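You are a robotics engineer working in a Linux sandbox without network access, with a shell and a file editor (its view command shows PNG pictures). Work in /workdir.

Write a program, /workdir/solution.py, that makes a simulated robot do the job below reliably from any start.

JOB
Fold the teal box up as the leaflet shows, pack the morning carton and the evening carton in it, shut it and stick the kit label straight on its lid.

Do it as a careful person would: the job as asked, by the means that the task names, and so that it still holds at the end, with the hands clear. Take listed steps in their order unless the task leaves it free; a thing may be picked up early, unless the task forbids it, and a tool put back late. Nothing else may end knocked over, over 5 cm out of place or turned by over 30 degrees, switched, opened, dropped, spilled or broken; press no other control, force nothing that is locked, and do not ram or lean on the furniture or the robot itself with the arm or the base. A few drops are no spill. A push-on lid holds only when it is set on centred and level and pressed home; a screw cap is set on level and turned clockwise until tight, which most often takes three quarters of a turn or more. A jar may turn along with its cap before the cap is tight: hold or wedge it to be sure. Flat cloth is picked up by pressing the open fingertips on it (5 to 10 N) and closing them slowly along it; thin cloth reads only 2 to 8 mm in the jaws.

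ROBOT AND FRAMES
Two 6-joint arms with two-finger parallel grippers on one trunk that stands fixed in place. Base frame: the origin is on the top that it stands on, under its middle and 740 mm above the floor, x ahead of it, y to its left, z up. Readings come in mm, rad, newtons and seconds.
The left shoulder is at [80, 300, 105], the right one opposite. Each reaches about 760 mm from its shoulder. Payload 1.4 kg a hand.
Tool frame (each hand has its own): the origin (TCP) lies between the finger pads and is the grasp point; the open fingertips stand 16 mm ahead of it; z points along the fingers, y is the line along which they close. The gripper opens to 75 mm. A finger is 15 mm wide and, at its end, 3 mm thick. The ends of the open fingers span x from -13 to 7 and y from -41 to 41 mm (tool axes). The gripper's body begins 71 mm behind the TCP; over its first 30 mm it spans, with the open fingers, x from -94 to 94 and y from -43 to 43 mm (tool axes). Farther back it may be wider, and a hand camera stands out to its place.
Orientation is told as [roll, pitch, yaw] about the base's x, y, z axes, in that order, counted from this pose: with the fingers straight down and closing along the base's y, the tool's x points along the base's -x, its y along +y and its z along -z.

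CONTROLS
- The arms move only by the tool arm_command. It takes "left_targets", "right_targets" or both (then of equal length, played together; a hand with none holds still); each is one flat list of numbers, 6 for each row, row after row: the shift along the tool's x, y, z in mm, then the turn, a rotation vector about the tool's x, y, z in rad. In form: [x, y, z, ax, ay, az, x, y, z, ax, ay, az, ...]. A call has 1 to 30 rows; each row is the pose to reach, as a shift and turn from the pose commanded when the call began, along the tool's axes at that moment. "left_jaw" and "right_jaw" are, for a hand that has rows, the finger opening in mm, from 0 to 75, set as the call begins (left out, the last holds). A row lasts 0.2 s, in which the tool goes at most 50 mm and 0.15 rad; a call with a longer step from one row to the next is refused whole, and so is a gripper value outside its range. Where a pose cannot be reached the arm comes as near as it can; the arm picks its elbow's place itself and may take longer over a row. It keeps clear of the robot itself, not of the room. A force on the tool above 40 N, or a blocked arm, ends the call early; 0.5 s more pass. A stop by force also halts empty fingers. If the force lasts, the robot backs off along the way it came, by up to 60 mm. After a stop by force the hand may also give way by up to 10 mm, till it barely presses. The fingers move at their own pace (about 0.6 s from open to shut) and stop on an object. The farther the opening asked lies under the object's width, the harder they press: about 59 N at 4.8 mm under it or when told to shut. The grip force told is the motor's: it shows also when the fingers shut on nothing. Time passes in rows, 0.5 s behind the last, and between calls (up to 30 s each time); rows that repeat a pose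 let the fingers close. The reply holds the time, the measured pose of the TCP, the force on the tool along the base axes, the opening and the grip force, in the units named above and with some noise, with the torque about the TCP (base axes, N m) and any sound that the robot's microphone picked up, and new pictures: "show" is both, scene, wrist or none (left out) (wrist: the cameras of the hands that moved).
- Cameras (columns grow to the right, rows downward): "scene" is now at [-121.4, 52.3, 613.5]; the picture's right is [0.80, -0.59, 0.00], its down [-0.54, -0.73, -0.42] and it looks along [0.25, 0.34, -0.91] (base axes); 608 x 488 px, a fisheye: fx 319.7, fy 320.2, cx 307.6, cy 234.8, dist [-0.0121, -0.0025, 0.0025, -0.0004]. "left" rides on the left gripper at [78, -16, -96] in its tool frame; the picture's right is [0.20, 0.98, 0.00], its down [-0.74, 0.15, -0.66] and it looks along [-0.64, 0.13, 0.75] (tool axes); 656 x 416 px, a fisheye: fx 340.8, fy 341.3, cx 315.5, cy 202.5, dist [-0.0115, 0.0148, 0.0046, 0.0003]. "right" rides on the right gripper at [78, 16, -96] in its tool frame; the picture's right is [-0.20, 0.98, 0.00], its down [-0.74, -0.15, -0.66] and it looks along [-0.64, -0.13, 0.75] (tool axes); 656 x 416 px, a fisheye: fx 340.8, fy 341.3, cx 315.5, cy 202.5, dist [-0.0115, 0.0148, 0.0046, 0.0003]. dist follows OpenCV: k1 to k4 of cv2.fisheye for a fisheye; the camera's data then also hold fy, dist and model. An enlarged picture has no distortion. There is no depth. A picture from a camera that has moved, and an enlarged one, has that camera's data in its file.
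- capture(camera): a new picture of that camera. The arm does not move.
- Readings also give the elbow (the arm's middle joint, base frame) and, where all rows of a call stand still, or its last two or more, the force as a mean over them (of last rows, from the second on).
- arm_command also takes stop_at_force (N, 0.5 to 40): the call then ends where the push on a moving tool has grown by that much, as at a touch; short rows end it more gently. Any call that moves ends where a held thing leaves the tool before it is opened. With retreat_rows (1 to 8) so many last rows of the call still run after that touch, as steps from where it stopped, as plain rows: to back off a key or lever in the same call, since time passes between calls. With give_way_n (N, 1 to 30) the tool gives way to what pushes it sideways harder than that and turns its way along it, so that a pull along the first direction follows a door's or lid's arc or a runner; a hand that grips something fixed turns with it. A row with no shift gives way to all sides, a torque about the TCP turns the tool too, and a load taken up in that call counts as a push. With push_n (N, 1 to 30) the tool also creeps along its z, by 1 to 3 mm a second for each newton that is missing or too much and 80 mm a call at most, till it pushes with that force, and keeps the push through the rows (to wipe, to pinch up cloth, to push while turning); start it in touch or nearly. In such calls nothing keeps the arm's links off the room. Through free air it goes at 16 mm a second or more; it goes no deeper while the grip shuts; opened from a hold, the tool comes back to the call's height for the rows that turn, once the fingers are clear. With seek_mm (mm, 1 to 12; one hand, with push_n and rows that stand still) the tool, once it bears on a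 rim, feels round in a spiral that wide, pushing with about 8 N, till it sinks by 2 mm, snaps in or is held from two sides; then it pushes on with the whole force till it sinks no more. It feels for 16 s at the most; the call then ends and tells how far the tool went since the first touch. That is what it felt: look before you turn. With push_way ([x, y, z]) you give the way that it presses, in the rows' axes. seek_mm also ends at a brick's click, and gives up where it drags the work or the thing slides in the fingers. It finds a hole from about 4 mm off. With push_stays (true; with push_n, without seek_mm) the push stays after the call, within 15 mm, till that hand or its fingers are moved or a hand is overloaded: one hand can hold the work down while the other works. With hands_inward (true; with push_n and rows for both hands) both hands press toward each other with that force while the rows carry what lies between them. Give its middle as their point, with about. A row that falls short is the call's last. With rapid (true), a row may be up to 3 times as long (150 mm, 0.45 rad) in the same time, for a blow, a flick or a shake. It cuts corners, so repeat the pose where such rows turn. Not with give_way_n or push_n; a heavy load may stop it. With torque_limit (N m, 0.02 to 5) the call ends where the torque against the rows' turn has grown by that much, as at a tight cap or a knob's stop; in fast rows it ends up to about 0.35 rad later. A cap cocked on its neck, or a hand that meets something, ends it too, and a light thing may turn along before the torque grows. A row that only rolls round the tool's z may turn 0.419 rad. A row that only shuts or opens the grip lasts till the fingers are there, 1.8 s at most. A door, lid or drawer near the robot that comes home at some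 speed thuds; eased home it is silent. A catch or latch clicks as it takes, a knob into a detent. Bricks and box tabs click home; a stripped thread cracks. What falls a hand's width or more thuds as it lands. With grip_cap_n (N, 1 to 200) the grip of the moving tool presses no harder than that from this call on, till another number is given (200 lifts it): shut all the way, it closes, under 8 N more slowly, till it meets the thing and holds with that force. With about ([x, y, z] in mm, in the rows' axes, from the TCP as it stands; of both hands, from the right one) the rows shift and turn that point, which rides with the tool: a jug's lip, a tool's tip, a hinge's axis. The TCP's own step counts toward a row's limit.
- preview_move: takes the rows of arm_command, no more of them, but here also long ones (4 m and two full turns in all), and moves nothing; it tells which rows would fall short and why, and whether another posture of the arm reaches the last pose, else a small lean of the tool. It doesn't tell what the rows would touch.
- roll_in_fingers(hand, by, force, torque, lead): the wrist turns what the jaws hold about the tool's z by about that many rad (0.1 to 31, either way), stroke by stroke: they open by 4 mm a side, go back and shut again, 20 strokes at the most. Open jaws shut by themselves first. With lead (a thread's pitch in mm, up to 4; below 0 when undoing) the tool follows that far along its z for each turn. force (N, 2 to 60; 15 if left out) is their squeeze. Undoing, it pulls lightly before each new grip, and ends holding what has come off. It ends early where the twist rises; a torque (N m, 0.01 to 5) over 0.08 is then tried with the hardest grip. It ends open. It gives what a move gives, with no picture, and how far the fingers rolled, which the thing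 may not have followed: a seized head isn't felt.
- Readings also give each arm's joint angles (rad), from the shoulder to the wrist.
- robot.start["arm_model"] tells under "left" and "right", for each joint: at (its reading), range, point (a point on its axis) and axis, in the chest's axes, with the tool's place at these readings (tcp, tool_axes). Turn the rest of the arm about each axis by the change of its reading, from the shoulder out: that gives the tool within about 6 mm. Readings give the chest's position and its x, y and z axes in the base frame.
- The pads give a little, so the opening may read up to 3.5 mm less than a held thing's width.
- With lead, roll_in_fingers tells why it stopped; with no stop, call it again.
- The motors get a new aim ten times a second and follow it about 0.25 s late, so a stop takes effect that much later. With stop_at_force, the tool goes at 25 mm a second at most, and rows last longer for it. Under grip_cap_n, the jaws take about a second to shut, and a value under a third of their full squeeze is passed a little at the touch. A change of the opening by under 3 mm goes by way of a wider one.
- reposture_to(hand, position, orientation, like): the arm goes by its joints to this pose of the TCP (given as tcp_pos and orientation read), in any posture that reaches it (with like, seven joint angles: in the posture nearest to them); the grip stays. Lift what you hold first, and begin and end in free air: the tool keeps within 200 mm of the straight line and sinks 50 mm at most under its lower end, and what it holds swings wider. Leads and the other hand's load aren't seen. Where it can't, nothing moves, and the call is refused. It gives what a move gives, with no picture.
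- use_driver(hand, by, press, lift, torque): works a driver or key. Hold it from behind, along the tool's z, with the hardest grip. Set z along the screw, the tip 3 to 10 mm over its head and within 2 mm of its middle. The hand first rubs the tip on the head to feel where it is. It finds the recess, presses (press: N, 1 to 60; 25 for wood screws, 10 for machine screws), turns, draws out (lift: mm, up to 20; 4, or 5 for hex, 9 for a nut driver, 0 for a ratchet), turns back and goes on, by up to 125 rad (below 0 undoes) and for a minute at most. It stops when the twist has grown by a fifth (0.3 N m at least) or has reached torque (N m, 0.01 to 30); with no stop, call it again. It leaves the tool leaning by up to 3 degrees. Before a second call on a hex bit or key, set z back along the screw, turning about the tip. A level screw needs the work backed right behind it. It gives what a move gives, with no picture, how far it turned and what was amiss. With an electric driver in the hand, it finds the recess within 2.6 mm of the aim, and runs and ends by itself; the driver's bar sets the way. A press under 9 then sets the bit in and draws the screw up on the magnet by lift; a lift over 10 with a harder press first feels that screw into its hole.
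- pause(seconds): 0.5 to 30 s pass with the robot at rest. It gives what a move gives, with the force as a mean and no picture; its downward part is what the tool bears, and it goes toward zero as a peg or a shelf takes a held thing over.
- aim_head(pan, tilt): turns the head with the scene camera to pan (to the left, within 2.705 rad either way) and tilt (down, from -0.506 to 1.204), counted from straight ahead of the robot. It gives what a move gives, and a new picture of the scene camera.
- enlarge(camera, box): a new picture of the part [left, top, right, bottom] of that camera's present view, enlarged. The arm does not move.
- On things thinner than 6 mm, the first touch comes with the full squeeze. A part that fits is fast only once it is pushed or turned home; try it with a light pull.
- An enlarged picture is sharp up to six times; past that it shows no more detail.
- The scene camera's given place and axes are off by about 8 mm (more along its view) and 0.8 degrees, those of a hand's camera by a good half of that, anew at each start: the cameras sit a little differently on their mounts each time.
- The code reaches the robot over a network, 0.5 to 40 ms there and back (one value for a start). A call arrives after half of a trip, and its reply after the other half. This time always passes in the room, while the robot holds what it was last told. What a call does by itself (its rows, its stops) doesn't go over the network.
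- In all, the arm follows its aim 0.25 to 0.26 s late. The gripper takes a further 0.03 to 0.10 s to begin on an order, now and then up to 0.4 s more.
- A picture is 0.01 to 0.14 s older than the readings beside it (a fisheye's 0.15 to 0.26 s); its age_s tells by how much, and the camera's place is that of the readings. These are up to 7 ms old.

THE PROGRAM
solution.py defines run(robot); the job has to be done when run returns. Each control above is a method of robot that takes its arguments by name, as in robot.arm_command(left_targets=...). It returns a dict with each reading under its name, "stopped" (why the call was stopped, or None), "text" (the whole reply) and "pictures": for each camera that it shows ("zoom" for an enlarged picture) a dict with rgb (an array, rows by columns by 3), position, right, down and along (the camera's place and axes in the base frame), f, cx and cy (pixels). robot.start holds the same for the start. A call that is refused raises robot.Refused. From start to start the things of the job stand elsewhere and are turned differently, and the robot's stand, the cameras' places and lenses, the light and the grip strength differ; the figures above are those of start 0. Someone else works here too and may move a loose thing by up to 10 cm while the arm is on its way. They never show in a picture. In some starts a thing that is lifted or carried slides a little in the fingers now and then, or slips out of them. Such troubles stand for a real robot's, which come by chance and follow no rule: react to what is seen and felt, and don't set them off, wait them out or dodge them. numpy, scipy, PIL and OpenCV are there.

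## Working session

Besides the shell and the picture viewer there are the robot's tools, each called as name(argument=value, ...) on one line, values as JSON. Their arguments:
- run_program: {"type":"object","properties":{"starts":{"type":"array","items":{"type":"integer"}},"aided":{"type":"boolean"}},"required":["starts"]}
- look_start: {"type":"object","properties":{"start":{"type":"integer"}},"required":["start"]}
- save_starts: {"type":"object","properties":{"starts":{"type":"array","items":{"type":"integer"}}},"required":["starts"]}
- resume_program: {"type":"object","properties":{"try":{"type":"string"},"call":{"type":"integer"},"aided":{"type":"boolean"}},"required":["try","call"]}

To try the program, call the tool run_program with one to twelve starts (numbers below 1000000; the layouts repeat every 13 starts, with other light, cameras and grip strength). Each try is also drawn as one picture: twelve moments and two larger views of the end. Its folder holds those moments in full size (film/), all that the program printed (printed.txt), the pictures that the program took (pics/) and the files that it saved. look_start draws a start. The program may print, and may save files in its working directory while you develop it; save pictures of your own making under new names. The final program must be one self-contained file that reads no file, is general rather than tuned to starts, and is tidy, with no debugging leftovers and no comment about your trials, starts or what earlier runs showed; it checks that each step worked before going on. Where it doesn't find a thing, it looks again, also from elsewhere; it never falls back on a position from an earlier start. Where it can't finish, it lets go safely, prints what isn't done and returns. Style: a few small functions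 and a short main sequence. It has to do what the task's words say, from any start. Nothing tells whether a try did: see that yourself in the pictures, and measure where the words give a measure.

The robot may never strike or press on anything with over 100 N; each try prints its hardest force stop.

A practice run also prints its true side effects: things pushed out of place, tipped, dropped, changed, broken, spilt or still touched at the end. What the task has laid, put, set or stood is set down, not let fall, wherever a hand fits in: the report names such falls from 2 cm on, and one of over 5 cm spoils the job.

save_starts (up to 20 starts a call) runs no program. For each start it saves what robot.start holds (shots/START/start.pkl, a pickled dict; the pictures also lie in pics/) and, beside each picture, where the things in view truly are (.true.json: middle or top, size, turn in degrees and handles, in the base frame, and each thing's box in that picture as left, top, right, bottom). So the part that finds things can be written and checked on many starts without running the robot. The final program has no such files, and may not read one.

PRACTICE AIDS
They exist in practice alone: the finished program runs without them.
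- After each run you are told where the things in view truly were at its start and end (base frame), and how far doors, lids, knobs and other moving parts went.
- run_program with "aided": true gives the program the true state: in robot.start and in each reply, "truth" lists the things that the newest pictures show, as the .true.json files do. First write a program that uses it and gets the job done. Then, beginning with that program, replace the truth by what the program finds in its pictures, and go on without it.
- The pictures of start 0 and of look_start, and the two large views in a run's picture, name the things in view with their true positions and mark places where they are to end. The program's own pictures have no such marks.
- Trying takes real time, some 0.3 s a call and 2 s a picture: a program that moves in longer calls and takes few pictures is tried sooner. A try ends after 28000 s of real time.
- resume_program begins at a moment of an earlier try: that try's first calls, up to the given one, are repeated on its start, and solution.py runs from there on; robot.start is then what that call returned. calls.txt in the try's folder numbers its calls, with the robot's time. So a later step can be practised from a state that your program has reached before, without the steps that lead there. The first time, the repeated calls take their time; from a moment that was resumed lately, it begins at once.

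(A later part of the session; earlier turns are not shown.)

```bash
cd /workdir && ls && ls dev && wc -l dev/*.py
```

```text
dev
pics
runs
shots
solution.py
start0
__pycache__
ana.py
box.py
cal.py
cal_10.pkl
cal_23.pkl
e4.py
fake.py
fold.py
geo.py
kin.py
lab.py
lay.py
main.py
mont.py
old
rig.py
rig0.py
saves
see.py
t1.py
t2.py
use.sh
   40 dev/ana.py
   69 dev/box.py
   55 dev/cal.py
   36 dev/e4.py
   70 dev/fake.py
  100 dev/fold.py
   56 dev/geo.py
  117 dev/kin.py
   70 dev/lab.py
  136 dev/lay.py
   11 dev/main.py
   26 dev/mont.py
  210 dev/rig.py
   25 dev/rig0.py
  145 dev/see.py
   20 dev/t1.py
   19 dev/t2.py
 1205 total
```

```bash
cd /workdir/dev && cat kin.py box.py rig.py
```

```text
import numpy as np
from scipy.spatial.transform import Rotation

SIDE = {"left": 1.0, "right": -1.0}
DOWN = np.diag([-1.0, 1.0, -1.0])
UPPER_ARM, FOREARM, FOREARM_BEND = 264.0, np.hypot(245.0, 60.0), np.arctan2(60.0, 245.0)
WRIST, HAND, CRANK = 74.0, 166.3, 44.0
LOW = np.array([-2.0, -1.536, 0.6, -1.536, 0.035, -2.059])
HIGH = np.array([1.85, 2.059, 3.054, 1.536, 3.107, 2.059])


def turn(axis, angle):
    c, s = np.cos(angle), np.sin(angle)
    i, j = {"x": (1, 2), "y": (2, 0), "z": (0, 1)}[axis]
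    T = np.eye(4)
    T[i, i], T[i, j], T[j, i], T[j, j] = c, -s, s, c
    return T


def shift(x=0.0, y=0.0, z=0.0):
    T = np.eye(4)
    T[:3, 3] = x, y, z
    return T


def frame(R, p):
    T = np.eye(4)
    T[:3, :3], T[:3, 3] = R, p
    return T


def inverse(T):
    return frame(T[:3, :3].T, -T[:3, :3].T @ T[:3, 3])


def carry(T, points):
    return np.asarray(points, float) @ T[:3, :3].T + T[:3, 3]


def unit(v):
    v = np.asarray(v, float)
    return v / np.linalg.norm(v, axis=-1, keepdims=True)


def to_row(T):
    return np.r_[T[:3, 3], Rotation.from_matrix(T[:3, :3]).as_rotvec()]


def from_row(row):
    return frame(Rotation.from_rotvec(row[3:6]).as_matrix(), row[:3])


def links(hand, q):
    """Frames of shoulder, elbow, wrist, hand root and tool at the joint angles q."""
    s = SIDE[hand]
    shoulder = shift(60, 300 * s, 105) @ turn("z", -s * q[0]) @ shift(20) @ turn("y", q[1])
    elbow = shoulder @ shift(z=UPPER_ARM) @ turn("y", q[2] - np.pi / 2)
    wrist = elbow @ shift(245, 0, 60) @ turn("y", q[3])
    root = wrist @ shift(WRIST) @ turn("z", s * (q[4] - np.pi / 2))
    tool = root @ turn("x", -s * q[5]) @ shift(HAND, 0, -CRANK) @ turn("y", np.pi / 2)
    return shoulder, elbow, wrist, root, tool


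def forward(hand, q):
    return links(hand, q)[-1]


def joints(hand, T):
    """Joint angles that put the tool at T, whether or not they lie within their ranges."""
    s = SIDE[hand]
    root = carry(T, [-CRANK, 0, -HAND]) - [60, 300 * s, 105]
    heading = np.arctan2(root[1], root[0])
    R = turn("z", -heading)[:3, :3] @ T[:3, :3]
    swing, pitch = np.arcsin(np.clip(R[1, 2], -1, 1)), np.arctan2(-R[2, 2], R[0, 2])
    out = np.hypot(root[0], root[1]) - 20 - WRIST * np.cos(pitch)
    up = root[2] + WRIST * np.sin(pitch)
    bend = np.arccos(np.clip((out**2 + up**2 - UPPER_ARM**2 - FOREARM**2) / (2 * UPPER_ARM * FOREARM), -1, 1))
    lean = np.arctan2(out, up) - np.arctan2(FOREARM * np.sin(bend), UPPER_ARM + FOREARM * np.cos(bend))
    elbow = bend + FOREARM_BEND
    x = ((turn("y", pitch) @ turn("z", swing))[:3, :3].T @ R)[:, 0]
    return np.array([-s * heading, lean, elbow, pitch - lean - elbow + np.pi / 2, np.pi / 2 + s * swing, -s * np.arctan2(x[1], -x[2])])


def margin(hand, T):
    q = joints(hand, T)
    return min((q - LOW).min(), (HIGH - q).min())


def rpy_pose(p, rpy):
    return frame(Rotation.from_euler("xyz", rpy).as_matrix() @ DOWN, p)


def pose_rpy(T):
    return Rotation.from_matrix(T[:3, :3] @ DOWN).as_euler("xyz")


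def aim(p, z, x):
    """Pose at p with the fingers along z and the camera's side as near to x as may be."""
    z = unit(z)
    y = unit(np.cross(z, x))
    return frame(np.c_[np.cross(y, z), y, z], p)


def between(A, B, step=20.0, swing=0.1, least=1):
    """Poses on the straight way from A (left out) to B."""
    row = to_row(inverse(A) @ B)
    n = int(np.ceil(max(np.linalg.norm(row[:3]) / step, np.linalg.norm(row[3:]) / swing, least, 1)))
    return [A @ from_row(row * (i + 1) / n) for i in range(n)]


def jacobian(hand, q, point):
    """How a point that rides with the tool moves and how the tool turns with each joint."""
    s = SIDE[hand]
    shoulder, elbow, wrist, root, _ = links(hand, q)
    axes = np.array([[0, 0, -s], shoulder[:3, 1], elbow[:3, 1], wrist[:3, 1], s * root[:3, 2], -s * root[:3, 0]])
    pivots = np.array([[60, 300 * s, 0]] + [F[:3, 3] for F in (shoulder, elbow, wrist, root, root)])
    return np.c_[np.cross(axes, point - pivots), axes].T
from kin import *

CARD = 3.0
# Panels of the flat blank: parent, direction from the crease, distance of the crease, corners counter-clockwise.
# The box's x points to its right, its y to the lid. Middle panels give their right half alone.
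MIDDLE_PANELS = {
    "base": (None, (0, 1), 0, [(88.2, -51.5), (88.2, 51.5)]),
    "front": ("base", (0, -1), 51.5, [(85, -110.3), (85, -51.5)]),
    "back": ("base", (0, 1), 51.5, [(85, 51.5), (85, 110.5)]),
    "lid": ("back", (0, 1), 110.5, [(76.6, 110.5), (76.6, 210)]),
    "tuck": ("lid", (0, 1), 210, [(72.8, 210), (72.8, 242.5), (71.2, 250), (66.8, 256.4), (60.4, 260.7), (52.8, 262.3)]),
}
SIDE_PANELS = {
    "outer": ("base", 88.2, [(88.2, -53), (147.3, -53), (147.3, 53), (88.2, 53)]),
    "top": ("outer", 147.3, [(147.3, -49), (154.1, -48.6), (154.1, 48.6), (147.3, 49)]),
    "inner": ("top", 154.1, [(154.1, -48.6), (210.5, -45.7), (210.5, 45.7), (154.1, 48.6)]),
    "front ear": ("front", 85, [(85, -108), (107, -106.7), (131.1, -92.5), (131.1, -58.5), (127.5, -54.8), (85, -54.8)]),
    "back ear": ("back", 85, [(85, 54.8), (127.5, 54.8), (131.1, 58.5), (131.1, 92.5), (107, 106.7), (85, 108)]),
    "wing": ("lid", 76.6, [(76.6, 112.5), (84, 113.3), (92, 117), (102, 124), (111, 133), (120, 144), (127, 155.3),
                           (127, 186), (76.6, 203.5)]),
}


def list_panels():
    panels = {name: (parent, way, at, half + [(-x, y) for x, y in half[::-1]])
              for name, (parent, way, at, half) in MIDDLE_PANELS.items()}
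    for side, s in (("right", 1), ("left", -1)):
        for name, (parent, at, corners) in SIDE_PANELS.items():
            parent = f"{side} {parent}" if parent in SIDE_PANELS else parent
            panels[f"{side} {name}"] = (parent, (s, 0), at, [(s * x, y) for x, y in corners[::s]])
    return panels


def list_rims(step=5.0):
    """Points along all panels' edges: the panel's number, the point and the edge's direction."""
    rims = []
    for number, (*_, corners) in enumerate(PANELS.values()):
        ring = np.c_[corners, np.zeros(len(corners))]
        for a, b in zip(ring, np.roll(ring, -1, 0)):
            n = max(1, int(np.linalg.norm(b - a) / step))
            rims += [(number, a + t * (b - a), unit(b - a) * (t > 0)) for t in np.r_[0, (np.arange(n) + 0.5) / n]]
    return [np.array(column) for column in zip(*rims)]


PANELS = list_panels()
RIM_PANEL, RIM_POINT, RIM_WAY = list_rims()


def panel_frames(folds):
    """Where each panel's flat coordinates have gone, given the creases' angles in degrees."""
    frames = {}
    for name, (parent, (dx, dy), at, _) in PANELS.items():
        crease, angle = shift(dx * at, dy * at, CARD / 2), np.radians(folds.get(name, 0))
        bend = turn("x", dy * angle) if dy else turn("y", -dx * angle)
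        frames[name] = frames.get(parent, np.eye(4)) @ crease @ bend @ inverse(crease)
    return frames


def folded(folds, panels, points):
    frames = np.array(list(panel_frames(folds).values()))[panels]
    return np.einsum("nij,nj->ni", frames[:, :3, :3], points) + frames[:, :3, 3]


def place(x, y, yaw):
    return shift(x, y) @ turn("z", yaw)


def place_of(T):
    return np.array([T[0, 3], T[1, 3], np.arctan2(T[1, 0], T[0, 0])])
from cal import *

FRICTION = np.array([0.003, 0.0105, 0.010, 0.005, 0.007, 0.006])
STIFFNESS = np.array([80.0, 80.0, 80.0, 10.0, 10.0, 10.0])
PARKED = np.array([-0.3, -0.3, 1.75, 1.1, 1.57, 0.0])
UPRIGHT = aim([0, 0, 0], [0, 0, -1], [0, -1, 0])
TIP, CORNER = (0.5, 0.0, 16.0), (5.8, 0.0, 16.0)
# Balls that cover fingers, wrist, camera, gripper and arm: link, middle and radius.
BALLS = [(4, (-18, 0, -28), 26), (3, (0, 0, 0), 44), (2, (74, 0, 62), 44), (2, (15, 0, 20), 50), (4, (87, -18, -108), 21),
         (4, (-44, 0, -115), 36), *((4, (x, y, -74), 29) for x in (-77, -11) for y in (-25, 25)),
         *((1, (x, 0, 60), 40) for x in (60, 105, 150, 195)), (1, (0, 0, 0), 55), (0, (0, 0, 205), 42)]


class Trouble(Exception):
    pass


def balls(hand, q, jaw=None):
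    """The balls' middles and radii; given the jaw's opening, with two more round the fingertips."""
    frames, tips = links(hand, q), [] if jaw is None else [(4, (-3, s * jaw / 2, 3), 14) for s in (1, -1)]
    return np.array([[*carry(frames[i], np.multiply(c, [1, SIDE[hand], 1])), r] for i, c, r in BALLS + tips])


def gap(a, b):
    return (np.linalg.norm(a[:, None, :3] - b[:, :3], axis=2) - a[:, None, 3] - b[:, 3]).min()


def post_gap(a, posts):
    aside = np.linalg.norm(a[:, None, :2] - posts[:, :2], axis=2) - posts[:, 2]
    return (np.maximum(aside, a[:, None, 2] - posts[:, 3]) - a[:, None, 3]).min()


class Arm:
    """One arm, led through stations: true poses, each with the force that the fingertips are to exert there."""

    def __init__(self, rig, hand):
        self.rig, self.hand, self.side, self.errors = rig, hand, -SIDE[hand], ERROR_MEAN
        self.hear(rig.state)
        self.restart(self.read, lost=True)

    def restart(self, sent, lost):
        self.sent, self.wanted, self.lost = sent, joints(self.hand, sent), lost
        self.drag, self.push = np.zeros(6), np.zeros(3)

    def hear(self, state):
        self.read = rpy_pose(state[self.hand + "_tcp_pos"], state[self.hand + "_orientation"])
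        self.q, self.width = joints(self.hand, self.read), state[self.hand + "_gripper_width"]

    @property
    def other(self):
        return self.rig.arms["left" if self.hand == "right" else "right"]

    @property
    def strain(self):
        return joints(self.hand, self.sent) - FRICTION * self.drag - self.q

    @property
    def pose(self):
        torques = gravity_torques(self.hand, self.q) - (STIFFNESS * self.strain)[1:5]
        return true_pose(self.hand, self.errors, self.q, torques)

    @property
    def goal(self):
        return true_pose(self.hand, self.errors, self.wanted)

    @property
    def felt(self):
        """The force that the fingertips exert, told by how far the soft joints give way."""
        levers = 1e-3 * jacobian(self.hand, self.q, carry(self.read, TIP))[:3] / (STIFFNESS * FRICTION)
        return np.linalg.lstsq(levers.T, self.strain / FRICTION, rcond=None)[0]

    def at(self, where, stance, point=TIP, push=(0, 0, 0)):
        """A station in the box's frame, mirrored so that x points to this hand's own side.

        The stance gives in degrees the hand's lean outward, its lean to the front and its spin from the front outward.
        """
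        mirror, (out, front, spin) = np.array([self.side, 1, 1]), np.radians(stance)
        T = shift(*mirror * where) @ turn("y", self.side * out) @ turn("x", front) @ turn("z", self.side * spin)
        return self.rig.box @ T @ UPRIGHT @ shift(*-mirror[[1, 0, 2]] * point), self.rig.box[:3, :3] @ (mirror * push)

    def where(self, point=TIP):
        mirror = np.array([self.side, 1, 1])
        return mirror * carry(inverse(self.rig.box) @ self.pose, mirror[[1, 0, 2]] * point)

    def room(self, T):
        """Millimetres by which a pose keeps clear of the joints' limits, the robot's own body and the things about."""
        return min(200 * (margin(self.hand, T) - 0.05), post_gap(balls(self.hand, joints(self.hand, T)), self.rig.posts()))

    def solve(self, T):
        q = joints(self.hand, T)
        for _ in range(4):
            q = joints(self.hand, T @ inverse(true_pose(self.hand, self.errors, q)) @ forward(self.hand, q))
        return np.clip(q, LOW + 0.03, HIGH - 0.03)

    def rows(self, path):
        """Rows that lead by as much as the joints' friction and the force will hold the arm back."""
        begin, rows = inverse(self.sent), []
        for T, push in path:
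            q = self.solve(T)
            self.drag = np.clip(self.drag + 3 * (q - self.wanted) / FRICTION, -1, 1)
            lead = 1e-3 * push @ jacobian(self.hand, q, carry(forward(self.hand, q), TIP))[:3] / STIFFNESS
            self.wanted, self.push = q, push
            self.sent = forward(self.hand, np.clip(q + lead + FRICTION * self.drag, LOW + 0.015, HIGH - 0.015))
            rows += to_row(begin @ self.sent).tolist()
        return rows

    def way(self, stations, step=25.0):
        path = [(self.goal, self.push)]
        for station in stations:
            T, push = station if isinstance(station, tuple) else (station, np.zeros(3))
            last, pushed = path[-1]
            poses = between(last, T, step, 0.085, np.linalg.norm(push - pushed) / 2.5)
            path += [(P, pushed + (push - pushed) * (i + 1) / len(poses)) for i, P in enumerate(poses)]
        return path[1:]

    def move(self, *stations, jaw=None, step=25.0, rest=0, **options):
        path = self.way(stations, step)
        self.rig.play({self: path + path[-1:] * rest}, jaw, **options)

    def rise(self, height, **options):
        self.move(self.goal, shift(z=height) @ self.goal, **options)

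    def route(self, end):
        """Joint angles by which the arm gets to the end with the most room, straight or by way of one more posture."""
        about = [balls(self.other.hand, self.other.q, self.other.width)]
        if self.rig.box is not None:
            about.append(np.pad(carry(self.rig.box, folded(self.rig.folds, RIM_PANEL, RIM_POINT)[::3]), [(0, 0), (0, 1)]))
        about, posts, chance = np.concatenate(about), self.rig.posts(), np.random.default_rng(0)

        def room(q):
            hand = balls(self.hand, q, self.width)
            reach = carry(turn("z", SIDE[self.hand] * q[0]) @ shift(-60, -300 * SIDE[self.hand]), hand[1, :3])[0]
            return min(gap(hand, about), post_gap(hand, posts), reach - 90)

        def shortfall(stops):
            way = np.concatenate([np.linspace(a, b, 12) for a, b in zip(stops, stops[1:])])
            ends = np.abs(way[:, None] - [stops[0], end]).max(2) * 60 + [room(stops[0]) - 3, room(end) - 3]
            return (np.minimum(ends.min(1), 25) - [room(q) for q in way]).max()

        best = (shortfall([self.wanted, end]), [self.wanted, end])
        for spread in np.linspace(0.15, 1, 150):
            if best[0] <= 0:
                break
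            middle = self.wanted + chance.uniform(0, 1, 6) * (end - self.wanted)
            middle += spread * (chance.uniform(0, 1) * (PARKED - middle) * [1, 1, 1, 1, 1, 0] + chance.normal(0, 0.3, 6))
            stops = [self.wanted, np.clip(middle, LOW + [0.1, 0.1, 0.1, 0.1, 0.6, 0.1], HIGH - [0.1, 0.1, 0.1, 0.1, 0.6, 0.1]), end]
            best = min(best, (shortfall(stops), stops), key=lambda option: option[0])
        if best[0] > 25:
            raise Trouble(f"the {self.hand} arm finds no free way")
        return best[1]

    def travel(self, station, jaw=None):
        """Goes through free air to a station, joint by joint."""
        if self.lost:
            T = shift(z=5) @ self.read
            self.rig.call("reposture_to", hand=self.hand, position=T[:3, 3].tolist(), orientation=pose_rpy(T).tolist())
            self.restart(T, lost=False)
        stops, path = self.route(self.solve(station[0] if isinstance(station, tuple) else station)), []
        for a, b in zip(stops, stops[1:]):
            fine = [forward(self.hand, q) for q in np.linspace(a, b, 13)]
            steps = np.array([to_row(inverse(A) @ B) for A, B in zip(fine, fine[1:])]).reshape(-1, 2, 3)
            n = int(12 * (np.linalg.norm(steps, axis=2) / [36, 0.095]).max()) + 2
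            path += [(true_pose(self.hand, self.errors, q), np.zeros(3)) for q in np.linspace(a, b, n)[1:]]
        self.rig.play({self: path}, jaw)

    def park(self):
        self.travel(forward(self.hand, PARKED))

    def look(self):
        self.rig.call("pause", seconds=0.5)
        view = View(self.rig.robot.capture(camera=self.hand)["pictures"][self.hand])
        view.pose = self.pose @ mount(self.hand) @ from_row(self.errors[16:])
        return view


class Rig:
    """The robot, and what is known of the box and of the things about it."""

    def __init__(self, robot):
        self.robot, self.state = robot, robot.start
        self.arms = {hand: Arm(self, hand) for hand in SIDE}
        self.box, self.folds, self.things = None, {}, {}

    def call(self, control, **arguments):
        self.state = getattr(self.robot, control)(**arguments)
        for arm in self.arms.values():
            arm.hear(self.state)
        return self.state

    def posts(self):
        """Upright cylinders round the table, the robot's fixed parts and the things: x, y, radius and height."""
        fixed = [(0, 0, 2000, 0), (60, 300, 78, 180), (60, -300, 78, 180), (0, 0, 35, 900), (0, 0, 55, 50)]
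        return np.array(fixed + [(*T[:2, 3], *((80, 76) if name == "feeder" else (48, 18))) for name, T in self.things.items()])

    def play(self, paths, jaw=None, **options):
        n = max(len(path) for path in paths.values())
        for i in range(0, n, 30):
            order = dict(options)
            for arm, path in paths.items():
                order[arm.hand + "_targets"] = arm.rows((path + path[-1:] * n)[i:min(i + 30, n)])
                if jaw is not None and i == 0:
                    order[arm.hand + "_jaw"] = float(jaw)
            self.call("arm_command", **order)
            if self.state["stopped"] or "out of reach" in self.state["text"]:
                for arm in self.arms.values():
                    arm.restart(arm.read, lost=True)
                raise Trouble(self.state["stopped"] or "a pose was out of reach")

    def together(self, stations, jaw=None, step=25.0):
        self.play({arm: arm.way(stations(arm), step) for arm in self.arms.values()}, jaw)
```

```bash
cd /workdir/dev && cat cal.py see.py lay.py
```

```text
from see import *

# Joint zeros, flex of joints 2 to 5 under gravity, pose of the arm's foot, pose of the camera on its mount.
ERROR_MEAN = np.array([0] * 6 + [0.0015, 0.001, 0.01, 0.02] + [0] * 12, float)
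ERROR_SPREAD = np.array([0.025] * 6 + [0.001, 0.001, 0.005, 0.008] + [3, 3, 3, 0.02, 0.02, 1e-6] + [4, 4, 7] + [0.006] * 3)


def mount(hand):
    s = SIDE[hand]
    return aim([78.3, -16.3 * s, -96.8], [-0.642, 0.134 * s, 0.755], [0.204 * s, 0.979, 0])


def gravity_torques(hand, q):
    """Rough load of the arm's own weight on joints 2 to 5, in N m."""
    frames = links(hand, q)
    centres = [carry(F, c) for F, c in zip(frames, ([0, 0, 132], [122, 0, 54], [55, 0, 0], [5, 0, 0], [-40, 0, -90]))]
    masses = np.array([1.5, 1.0, 0.47, 0.4, 0.7])
    torques = []
    for i, F in enumerate(frames[:4]):
        lever, axis = masses[i:] @ (centres[i:] - F[:3, 3]), F[:3, 1] if i < 3 else SIDE[hand] * F[:3, 2]
        torques.append(9.81e-3 * (lever[0] * axis[1] - lever[1] * axis[0]))
    return np.array(torques)


def true_pose(hand, errors, q, torques=None):
    torques = gravity_torques(hand, q) if torques is None else torques
    foot = shift(60, 300 * SIDE[hand], 64)
    bent = q + errors[:6] + np.r_[0, errors[6:10] * torques, 0]
    return foot @ from_row(errors[10:16]) @ inverse(foot) @ forward(hand, bent)


def fit_errors(sights, tips, blank):
    """Errors of both arms and the blank's place that explain what the hands saw, and what is left unexplained.

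    sights: (hand, joints, camera pose in the blank's frame, weights); tips: (hand, view, fingertip pixels)
    """
    loads, n = [gravity_torques(hand, q) for hand, q, *_ in sights], len(ERROR_MEAN)

    def unpack(v):
        errors = {hand: ERROR_MEAN + ERROR_SPREAD * v[i * n:(i + 1) * n] for i, hand in enumerate(SIDE)}
        return errors, blank @ place(*v[2 * n:] * [30, 30, 0.1])

    def misses(v):
        errors, B = unpack(v)
        mounts = {hand: mount(hand) @ from_row(errors[hand][16:]) for hand in SIDE}
        out = [v]
        for (hand, q, seen, weights), load in zip(sights, loads):
            camera = true_pose(hand, errors[hand], q, load) @ mounts[hand]
            out.append(weights @ to_row(inverse(B @ seen) @ camera) / 0.3)
        for hand, view, pixels in tips:
            out.append((view.pixels(TIP_MARKS, mounts[hand]) - pixels).ravel() / 0.7)
        return np.concatenate(out)

    fit = least_squares(misses, np.zeros(2 * n + 3), method="lm", ftol=1e-3)
    return *unpack(fit.x), fit.fun[len(fit.x):].std()
import cv2
import numpy as np
from scipy.ndimage import map_coordinates
from scipy.optimize import least_squares
from scipy.spatial.transform import Rotation
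from box import *


class View:
    """A picture with its lens; points are given in the camera's own frame."""

    def __init__(self, picture):
        self.data, self.rgb = picture, picture["rgb"]
        axes = np.array([picture["right"], picture["down"], picture["along"]]).T
        self.told = frame(Rotation.from_matrix(axes).as_matrix(), picture["position"])
        self.pose = self.told
        r, g, b = cv2.split(self.rgb.astype(np.float32))
        self.teal = cv2.GaussianBlur(np.minimum(g, b + 10) - r, (0, 0), 0.7)
        self.level = np.median(self.teal[self.teal > 25]) if (self.teal > 25).any() else 50.0

    def pixels(self, points, pose=None):
        d = carry(inverse(self.pose if pose is None else pose), points)
        p = self.data
        if p.get("model") == "fisheye":
            r = np.maximum(np.hypot(d[..., 0], d[..., 1]), 1e-9)
            angle = np.arctan2(r, d[..., 2])
            scale = angle * np.polyval([*p["dist"][::-1], 1], angle**2) / r
        else:
            scale = 1 / np.maximum(d[..., 2], 1e-6)
        return d[..., :2] * scale[..., None] * [p["f"], p.get("fy", p["f"])] + [p["cx"], p["cy"]]

    def plan(self, image, plane, xs, ys):
        """The image as it lies in the xy plane of a frame, rows along ys."""
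        X, Y = np.meshgrid(xs, ys)
        uv = self.pixels(carry(plane, np.dstack([X, Y, 0 * X]))).astype(np.float32)
        return cv2.remap(image, uv[..., 0], uv[..., 1], cv2.INTER_LINEAR)


def silhouette(view, camera, folds):
    """Rim points that outline the box for a camera given in the box's frame: panels, points, pixels, outward ways."""
    inside = np.array([carry(inverse(F), camera[:3, 3])[2] > 0 for F in panel_frames(folds).values()])
    points = RIM_POINT + np.outer(inside[RIM_PANEL], [0, 0, CARD])
    uv, ahead = (view.pixels(folded(folds, RIM_PANEL, points + d * RIM_WAY), camera) for d in (0, 0.5))
    covered = np.zeros(view.teal.shape, np.uint8)
    for number in range(len(PANELS)):
        cv2.fillPoly(covered, [np.round(np.clip(uv[RIM_PANEL == number], -9999, 9999)).astype(np.int32)], 1)
    out = unit((ahead - uv + 1e-9) @ [[0, 1], [-1, 0]])
    cover = [sum(map_coordinates(covered, (uv + s * d * out).T[::-1], order=0, cval=9) for d in (3, 6)) for s in (1, -1)]
    keep = (cover[0] + cover[1] == 2) & (cover[0] != 1) & RIM_WAY.any(1)
    return RIM_PANEL[keep], points[keep], uv[keep], (out * (1.0 - cover[0][:, None]))[keep]


def teal_edges(view, camera, folds, reach):
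    """The silhouette's points for which the teal ends within reach: panels, points, found pixels, outward ways."""
    panels, points, uv, out = silhouette(view, camera, folds)
    steps = np.arange(-reach - 3, reach + 3.01, 0.5)
    line = uv[:, None] + steps[None, :, None] * out[:, None]
    teal = map_coordinates(view.teal, [line[..., 1], line[..., 0]], order=1, cval=np.nan)
    drop = np.nan_to_num(teal[:, :-8] - teal[:, 8:], nan=-99) - 0.002 * view.level * np.abs(steps[4:-4])
    k = np.clip(drop.argmax(1), 2, len(steps) - 11)
    window = teal[np.arange(len(k))[:, None], k[:, None] + np.arange(-2, 11)]
    weight = np.clip(-np.diff(window), 0, None) ** 2
    at = steps[k] - 0.75 + 0.5 * (weight @ np.arange(12)) / (weight.sum(1) + 1e-9)
    found = (window[:, 0] - window[:, -1] > 0.5 * view.level) & np.isfinite(at)
    return panels[found], points[found], (uv + at[:, None] * out)[found], out[found]


def edge_misses(view, camera, folds, edges):
    panels, points, uv, out = edges
    return ((view.pixels(folded(folds, panels, points), camera) - uv) * out).sum(1)


def match_blank(view, guess, span, angles, cell=2.5):
    """Best place of the flat blank's shape in the view within span of a guess, and how well it fits."""
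    n, m = int(290 / cell), int(span / cell)
    grid = np.arange(-n - m, n + m + 1) * cell
    seen = view.plan((view.teal > 0.5 * view.level).astype(np.float32), guess @ shift(z=CARD), grid, grid)
    best = (-1.0, guess)
    for angle in angles:
        filled = np.zeros((2 * n + 1, 2 * n + 1), np.float32)
        corners = np.round(carry(turn("z", angle), RIM_POINT)[:, :2] / cell + n).astype(np.int32)
        for number in range(len(PANELS)):
            cv2.fillPoly(filled, [corners[RIM_PANEL == number]], 1)
        rim = filled - cv2.GaussianBlur(filled, (0, 0), 12 / cell)
        _, score, _, (i, j) = cv2.minMaxLoc(cv2.matchTemplate(seen, rim / (rim * filled).sum(), cv2.TM_CCORR))
        if score > best[0]:
            best = (score, guess @ shift((i - m) * cell, (j - m) * cell) @ turn("z", angle))
    return best[1], best[0]


def sight_blank(view, guess):
    """The camera's pose in the flat blank's frame with a weight matrix for its errors, or None."""
    camera = inverse(match_blank(view, guess, 60, np.radians(np.arange(-8, 9, 2)))[0]) @ view.pose
    for reach in (20, 14, 8, 4, 3):
        edges = teal_edges(view, camera, {}, reach)
        if len(edges[0]) < 50:
            return None

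        def misses(row):
            return np.r_[edge_misses(view, camera @ from_row(row), {}, edges), 0.03 * row[:3], 6 * row[3:]]

        fit = least_squares(misses, np.zeros(6), loss="cauchy", f_scale=reach / 6, x_scale=[1] * 3 + [0.004] * 3)
        camera = camera @ from_row(fit.x)
    good = np.abs(fit.fun[:-6]) < 1.0
    if good.sum() < 50 or good.mean() < 0.7:
        return None
    J = np.array([(misses(d) - misses(-d))[:-6][good] / (2 * d.sum()) for d in np.diag([0.1] * 3 + [5e-4] * 3)])
    return camera, np.linalg.cholesky(J @ J.T / good.sum() + 1e-9 * np.eye(6)).T


def fit_box(views, box, folds, loose, reaches=(16, 10, 5, 3)):
    """The box's place and the angles of its loose creases in the views, and how many edge points bear them out."""

    def unpack(v):
        return box @ place(*v[:3] * [15, 15, 0.1]), {**folds, **{n: folds[n] + 8 * d for n, d in zip(loose, v[3:])}}

    def misses(v):
        B, angles = unpack(v)
        return np.concatenate([v] + [edge_misses(w, inverse(B) @ w.pose, angles, e) for w, e in zip(views, edges)])

    v = np.zeros(3 + len(loose))
    for reach in reaches:
        B, angles = unpack(v)
        edges = [teal_edges(view, inverse(B) @ view.pose, angles, reach) for view in views]
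        v = least_squares(misses, v, loss="cauchy", f_scale=reach / 5, ftol=1e-3).x
    return *unpack(v), (np.abs(misses(v)[len(v):]) < 1.5).sum()


TIP_MARKS = np.array([[5.7, 38.3, 15.0], [5.7, -38.3, 15.0]])


def sight_fingertips(views, mount):
    """Pixels of the two open fingertips, which alone stay dark in all of a hand's views."""
    bright, tips = np.sort([view.rgb[..., 1] for view in views], 0)[-2].astype(np.float32), []
    for mark in TIP_MARKS:
        tip, root = views[0].pixels([mark, mark + [-4, 3 * np.sign(mark[1]), -35]], mount)
        u, v = np.round(tip).astype(int)
        patch = cv2.resize(bright[v - 45:v + 75, u - 60:u + 60], None, fx=4, fy=4, interpolation=cv2.INTER_CUBIC)
        dark = patch < (np.percentile(patch, 5) + np.percentile(patch[:100], 30)) / 2
        _, labels, stats, _ = cv2.connectedComponentsWithStats(dark.astype(np.uint8))
        rows, cols = np.nonzero(labels == 1 + stats[1:, cv2.CC_STAT_AREA].argmax())
        spots = (np.c_[cols, rows] - 1.5) / 4 + [u - 60, v - 45]
        ahead = spots @ unit(tip - root)
        tips.append(spots[ahead > ahead.max() - 1.5].mean(0))
    return np.array(tips)
from rig import *
from lab import note  # dev
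import itertools

FACING = -np.pi / 2
# The middle and the mean radius of the flat blank's friction on the table.
BALANCE, SPREAD = np.array([0.0, 50.0, 0.0]), 125.0
# Spots on the right half of its edge where a fingertip may push it, with the way inward.
EDGES = [(15, -110.3, 0, 1), (70, -110.3, 0, 1), (131, -78, -1, 0), (185, -47, 0, 1), (210.5, -28, -1, 0), (210.5, 28, -1, 0),
         (185, 47, 0, -1), (131, 78, -1, 0), (127, 170, -1, 0), (105, 194, -0.33, -0.94), (73, 230, -1, 0), (30, 262, 0, -1)]


def crowding(rig, B, spare):
    """How badly the flat blank at B would be in the way of the other things."""
    rim = carry(B, RIM_POINT[::4])[:, :2]
    cost = 5 * max(0, rim[:, 0].max() + 15 - rig.wall_ahead) + 5 * max(0, rig.wall_behind + 15 - rim[:, 0].min())
    for x, y, radius, height in rig.posts()[5:]:
        cost += height / 9 * max(0, radius + spare - np.linalg.norm(rim - [x, y], axis=1).min())
    return cost


def working_place(rig):
    """The freest place for the flat blank between the arms, with its lid pointing away from the robot."""
    places = [place(x, y, FACING) for x in np.arange(min(rig.edge - 90, 240), 90, -10) for y in np.arange(-300, 301, 10)]
    return min(places, key=lambda B: crowding(rig, B, 25) - 0.6 * B[0, 3] + 0.3 * abs(B[1, 3]))


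def pushes():
    """The ways to push the flat blank: the spot on its edge, the direction and how the blank then moves, step by step."""
    for (x, y, dx, dy), s, slant in itertools.product(EDGES, (1, -1), (-0.3, 0, 0.3)):
        spot, way = np.array([s * x, y, 0.0]), carry(turn("z", slant), [s * dx, dy, 0])
        spin = np.cross(spot - BALANCE, way) / (SPREAD**2 + np.sum((spot - BALANCE) ** 2))
        step = shift(*spot + 8 * way) @ turn("z", 8 * spin[2]) @ shift(*-spot)
        yield spot, way, [np.linalg.matrix_power(step, n) for n in range(26)]


def pushing_pose(arm, spot, way, places):
    """The pose in the blank's frame with which the arm's trailing fingertips can follow it through the places."""
    across, best = np.cross(way, [0, 0, 1]), (10, None)
    for trail, lean, camera in itertools.product((0.15, 0.4), (-0.6, -0.3, 0, 0.3, 0.6), (across, -across, way)):
        T = aim(spot, lean * across - trail * way - [0, 0, 1], camera)
        T = T @ shift(5 if T[2, 0] > 0 else -5.8, 0, -16.3)
        if min(margin(arm.hand, shift(z=z) @ B @ T) for B in (places[0], places[-1]) for z in (0, 40)) > 0.1:
            room = min(arm.room(B @ T) for B in places[::4] + places[-1:])
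            best = max(best, (room, T), key=lambda option: option[0])
    return best[1]


def plan_push(rig, goal):
    """The push that brings the blank nearest to the goal: arm, pose and direction in the blank's frame, places passed."""

    def cost(B):
        off = np.linalg.norm(carry(B, BALANCE) - carry(goal, BALANCE))
        return np.hypot(0.8 * off, 150 * place_of(inverse(goal) @ B)[2]) + 0.3 * off + risk(B)

    def risk(B):
        return crowding(rig, B, 8) + 4 * max(0, carry(B, BALANCE)[0] + 30 - rig.edge)

    options = []
    for spot, way, steps in pushes():
        places = [rig.box @ step for step in steps]
        worst = np.maximum.accumulate([risk(B) for B in places])
        options += [(cost(places[n]) + 2 * (worst[n] - worst[0]), spot, way, places[:n + 1]) for n in range(1, len(places))]
    for _, spot, way, places in sorted(options, key=lambda option: option[0]):
        for arm in sorted(rig.arms.values(), key=lambda arm: arm.side * carry(rig.box, spot)[1]):
            if (T := pushing_pose(arm, spot, way, [rig.box @ shift(*-20 * way)] + places)) is not None:
                return arm, T, way, places
    raise Trouble("the flat box lies out of reach")


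def push_blank(rig, goal):
    arm, T, way, places = plan_push(rig, goal)
    poses = [places[0] @ shift(*-16 * way) @ T] + [B @ shift(*-2 * way) @ T for B in places]
    # Beyond the table's edge the card droops, so the fingertips go lower there.
    poses = [shift(z=-np.clip(0.4 * (P[0, 3] - rig.edge - 15), 0, 10)) @ P for P in poses]
    arm.travel(shift(z=40) @ poses[0], jaw=1)
    arm.move(shift(z=8) @ poses[0], *[(P, np.array([0, 0, -0.8])) for P in poses], step=9)
    note(rig, f"pushed {len(places)} {place_of(places[-1]) * [1, 1, 57.3]}", arm)  # dev
    arm.move(shift(z=12) @ places[-1] @ shift(*-6 * way) @ T, shift(z=40) @ places[-1] @ T)
    rig.box = places[-1]
    arm.park()


def lay_out(rig):
    """Pushes the flat blank to the working place."""
    for _ in range(20):
        survey(rig)
        goal = working_place(rig)
        if (np.abs(place_of(inverse(goal) @ rig.box)) < [16, 12, 0.07]).all():
            return
        push_blank(rig, goal)
    raise Trouble("the flat box could not be brought between the arms")


def viewpoints(arm, middle, count):
    """Widely differing poses about a point, from each of which the hand's camera sees much of the flat blank."""
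    chance, rim = np.random.default_rng(0), carry(arm.rig.box, RIM_POINT)

    def draw(roll):
        p = middle + chance.uniform([-130, -130, 30], [110, 130, 100]) + [0, 60 * SIDE[arm.hand], 0]
        away = unit((p - [60, 300 * SIDE[arm.hand], 0]) * [1, 1, 0])
        lean = chance.uniform(-0.1, 0.8) * away + chance.uniform(-0.4, 0.4) * np.cross(away, [0, 0, 1])
        return aim(p, lean - [0, 0, 1], -away) @ turn("z", roll + chance.uniform(-0.3, 0.3))

    def merit(T):
        camera = T @ mount(arm.hand)
        rays = unit(carry(inverse(camera), rim))
        seen = (rays[:, 2] > 0.6) & (np.abs(rays[:, 1] + 0.15) < 0.4)
        return (seen * unit(camera[:3, 3] - rim)[:, 2]).sum() + 20 * min(arm.room(T) - 28, 0)

    return [max((draw(roll) for _ in range(30)), key=merit) for roll in np.linspace(-1.5, 1.5, count)]


def calibrate(rig):
    """Learns both arms' errors and the blank's exact place from the hands' views of it."""
    sights, tips = [], []
    for arm in rig.arms.values():
        seen = []
        for T in viewpoints(arm, working_place(rig)[:3, 3], 11):
            if arm.room(T) < 20:
                continue
            arm.travel(T, jaw=75)
            view = arm.look()
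            if sight := sight_blank(view, rig.box):
                sights.append((arm.hand, arm.q, *sight))
            seen.append(view)
        tips.append((arm.hand, seen[0], sight_fingertips(seen, mount(arm.hand))))
        note(rig, f"sights {len(sights)} tips {len(seen)}")  # dev
        arm.park()
    errors, rig.box, rest = fit_errors(sights, tips, rig.box)
    for hand, arm in rig.arms.items():
        arm.errors = errors[hand]
    note(rig, f"calibrated {rest:.2f}", box=True)  # dev


from lab import survey  # dev
```

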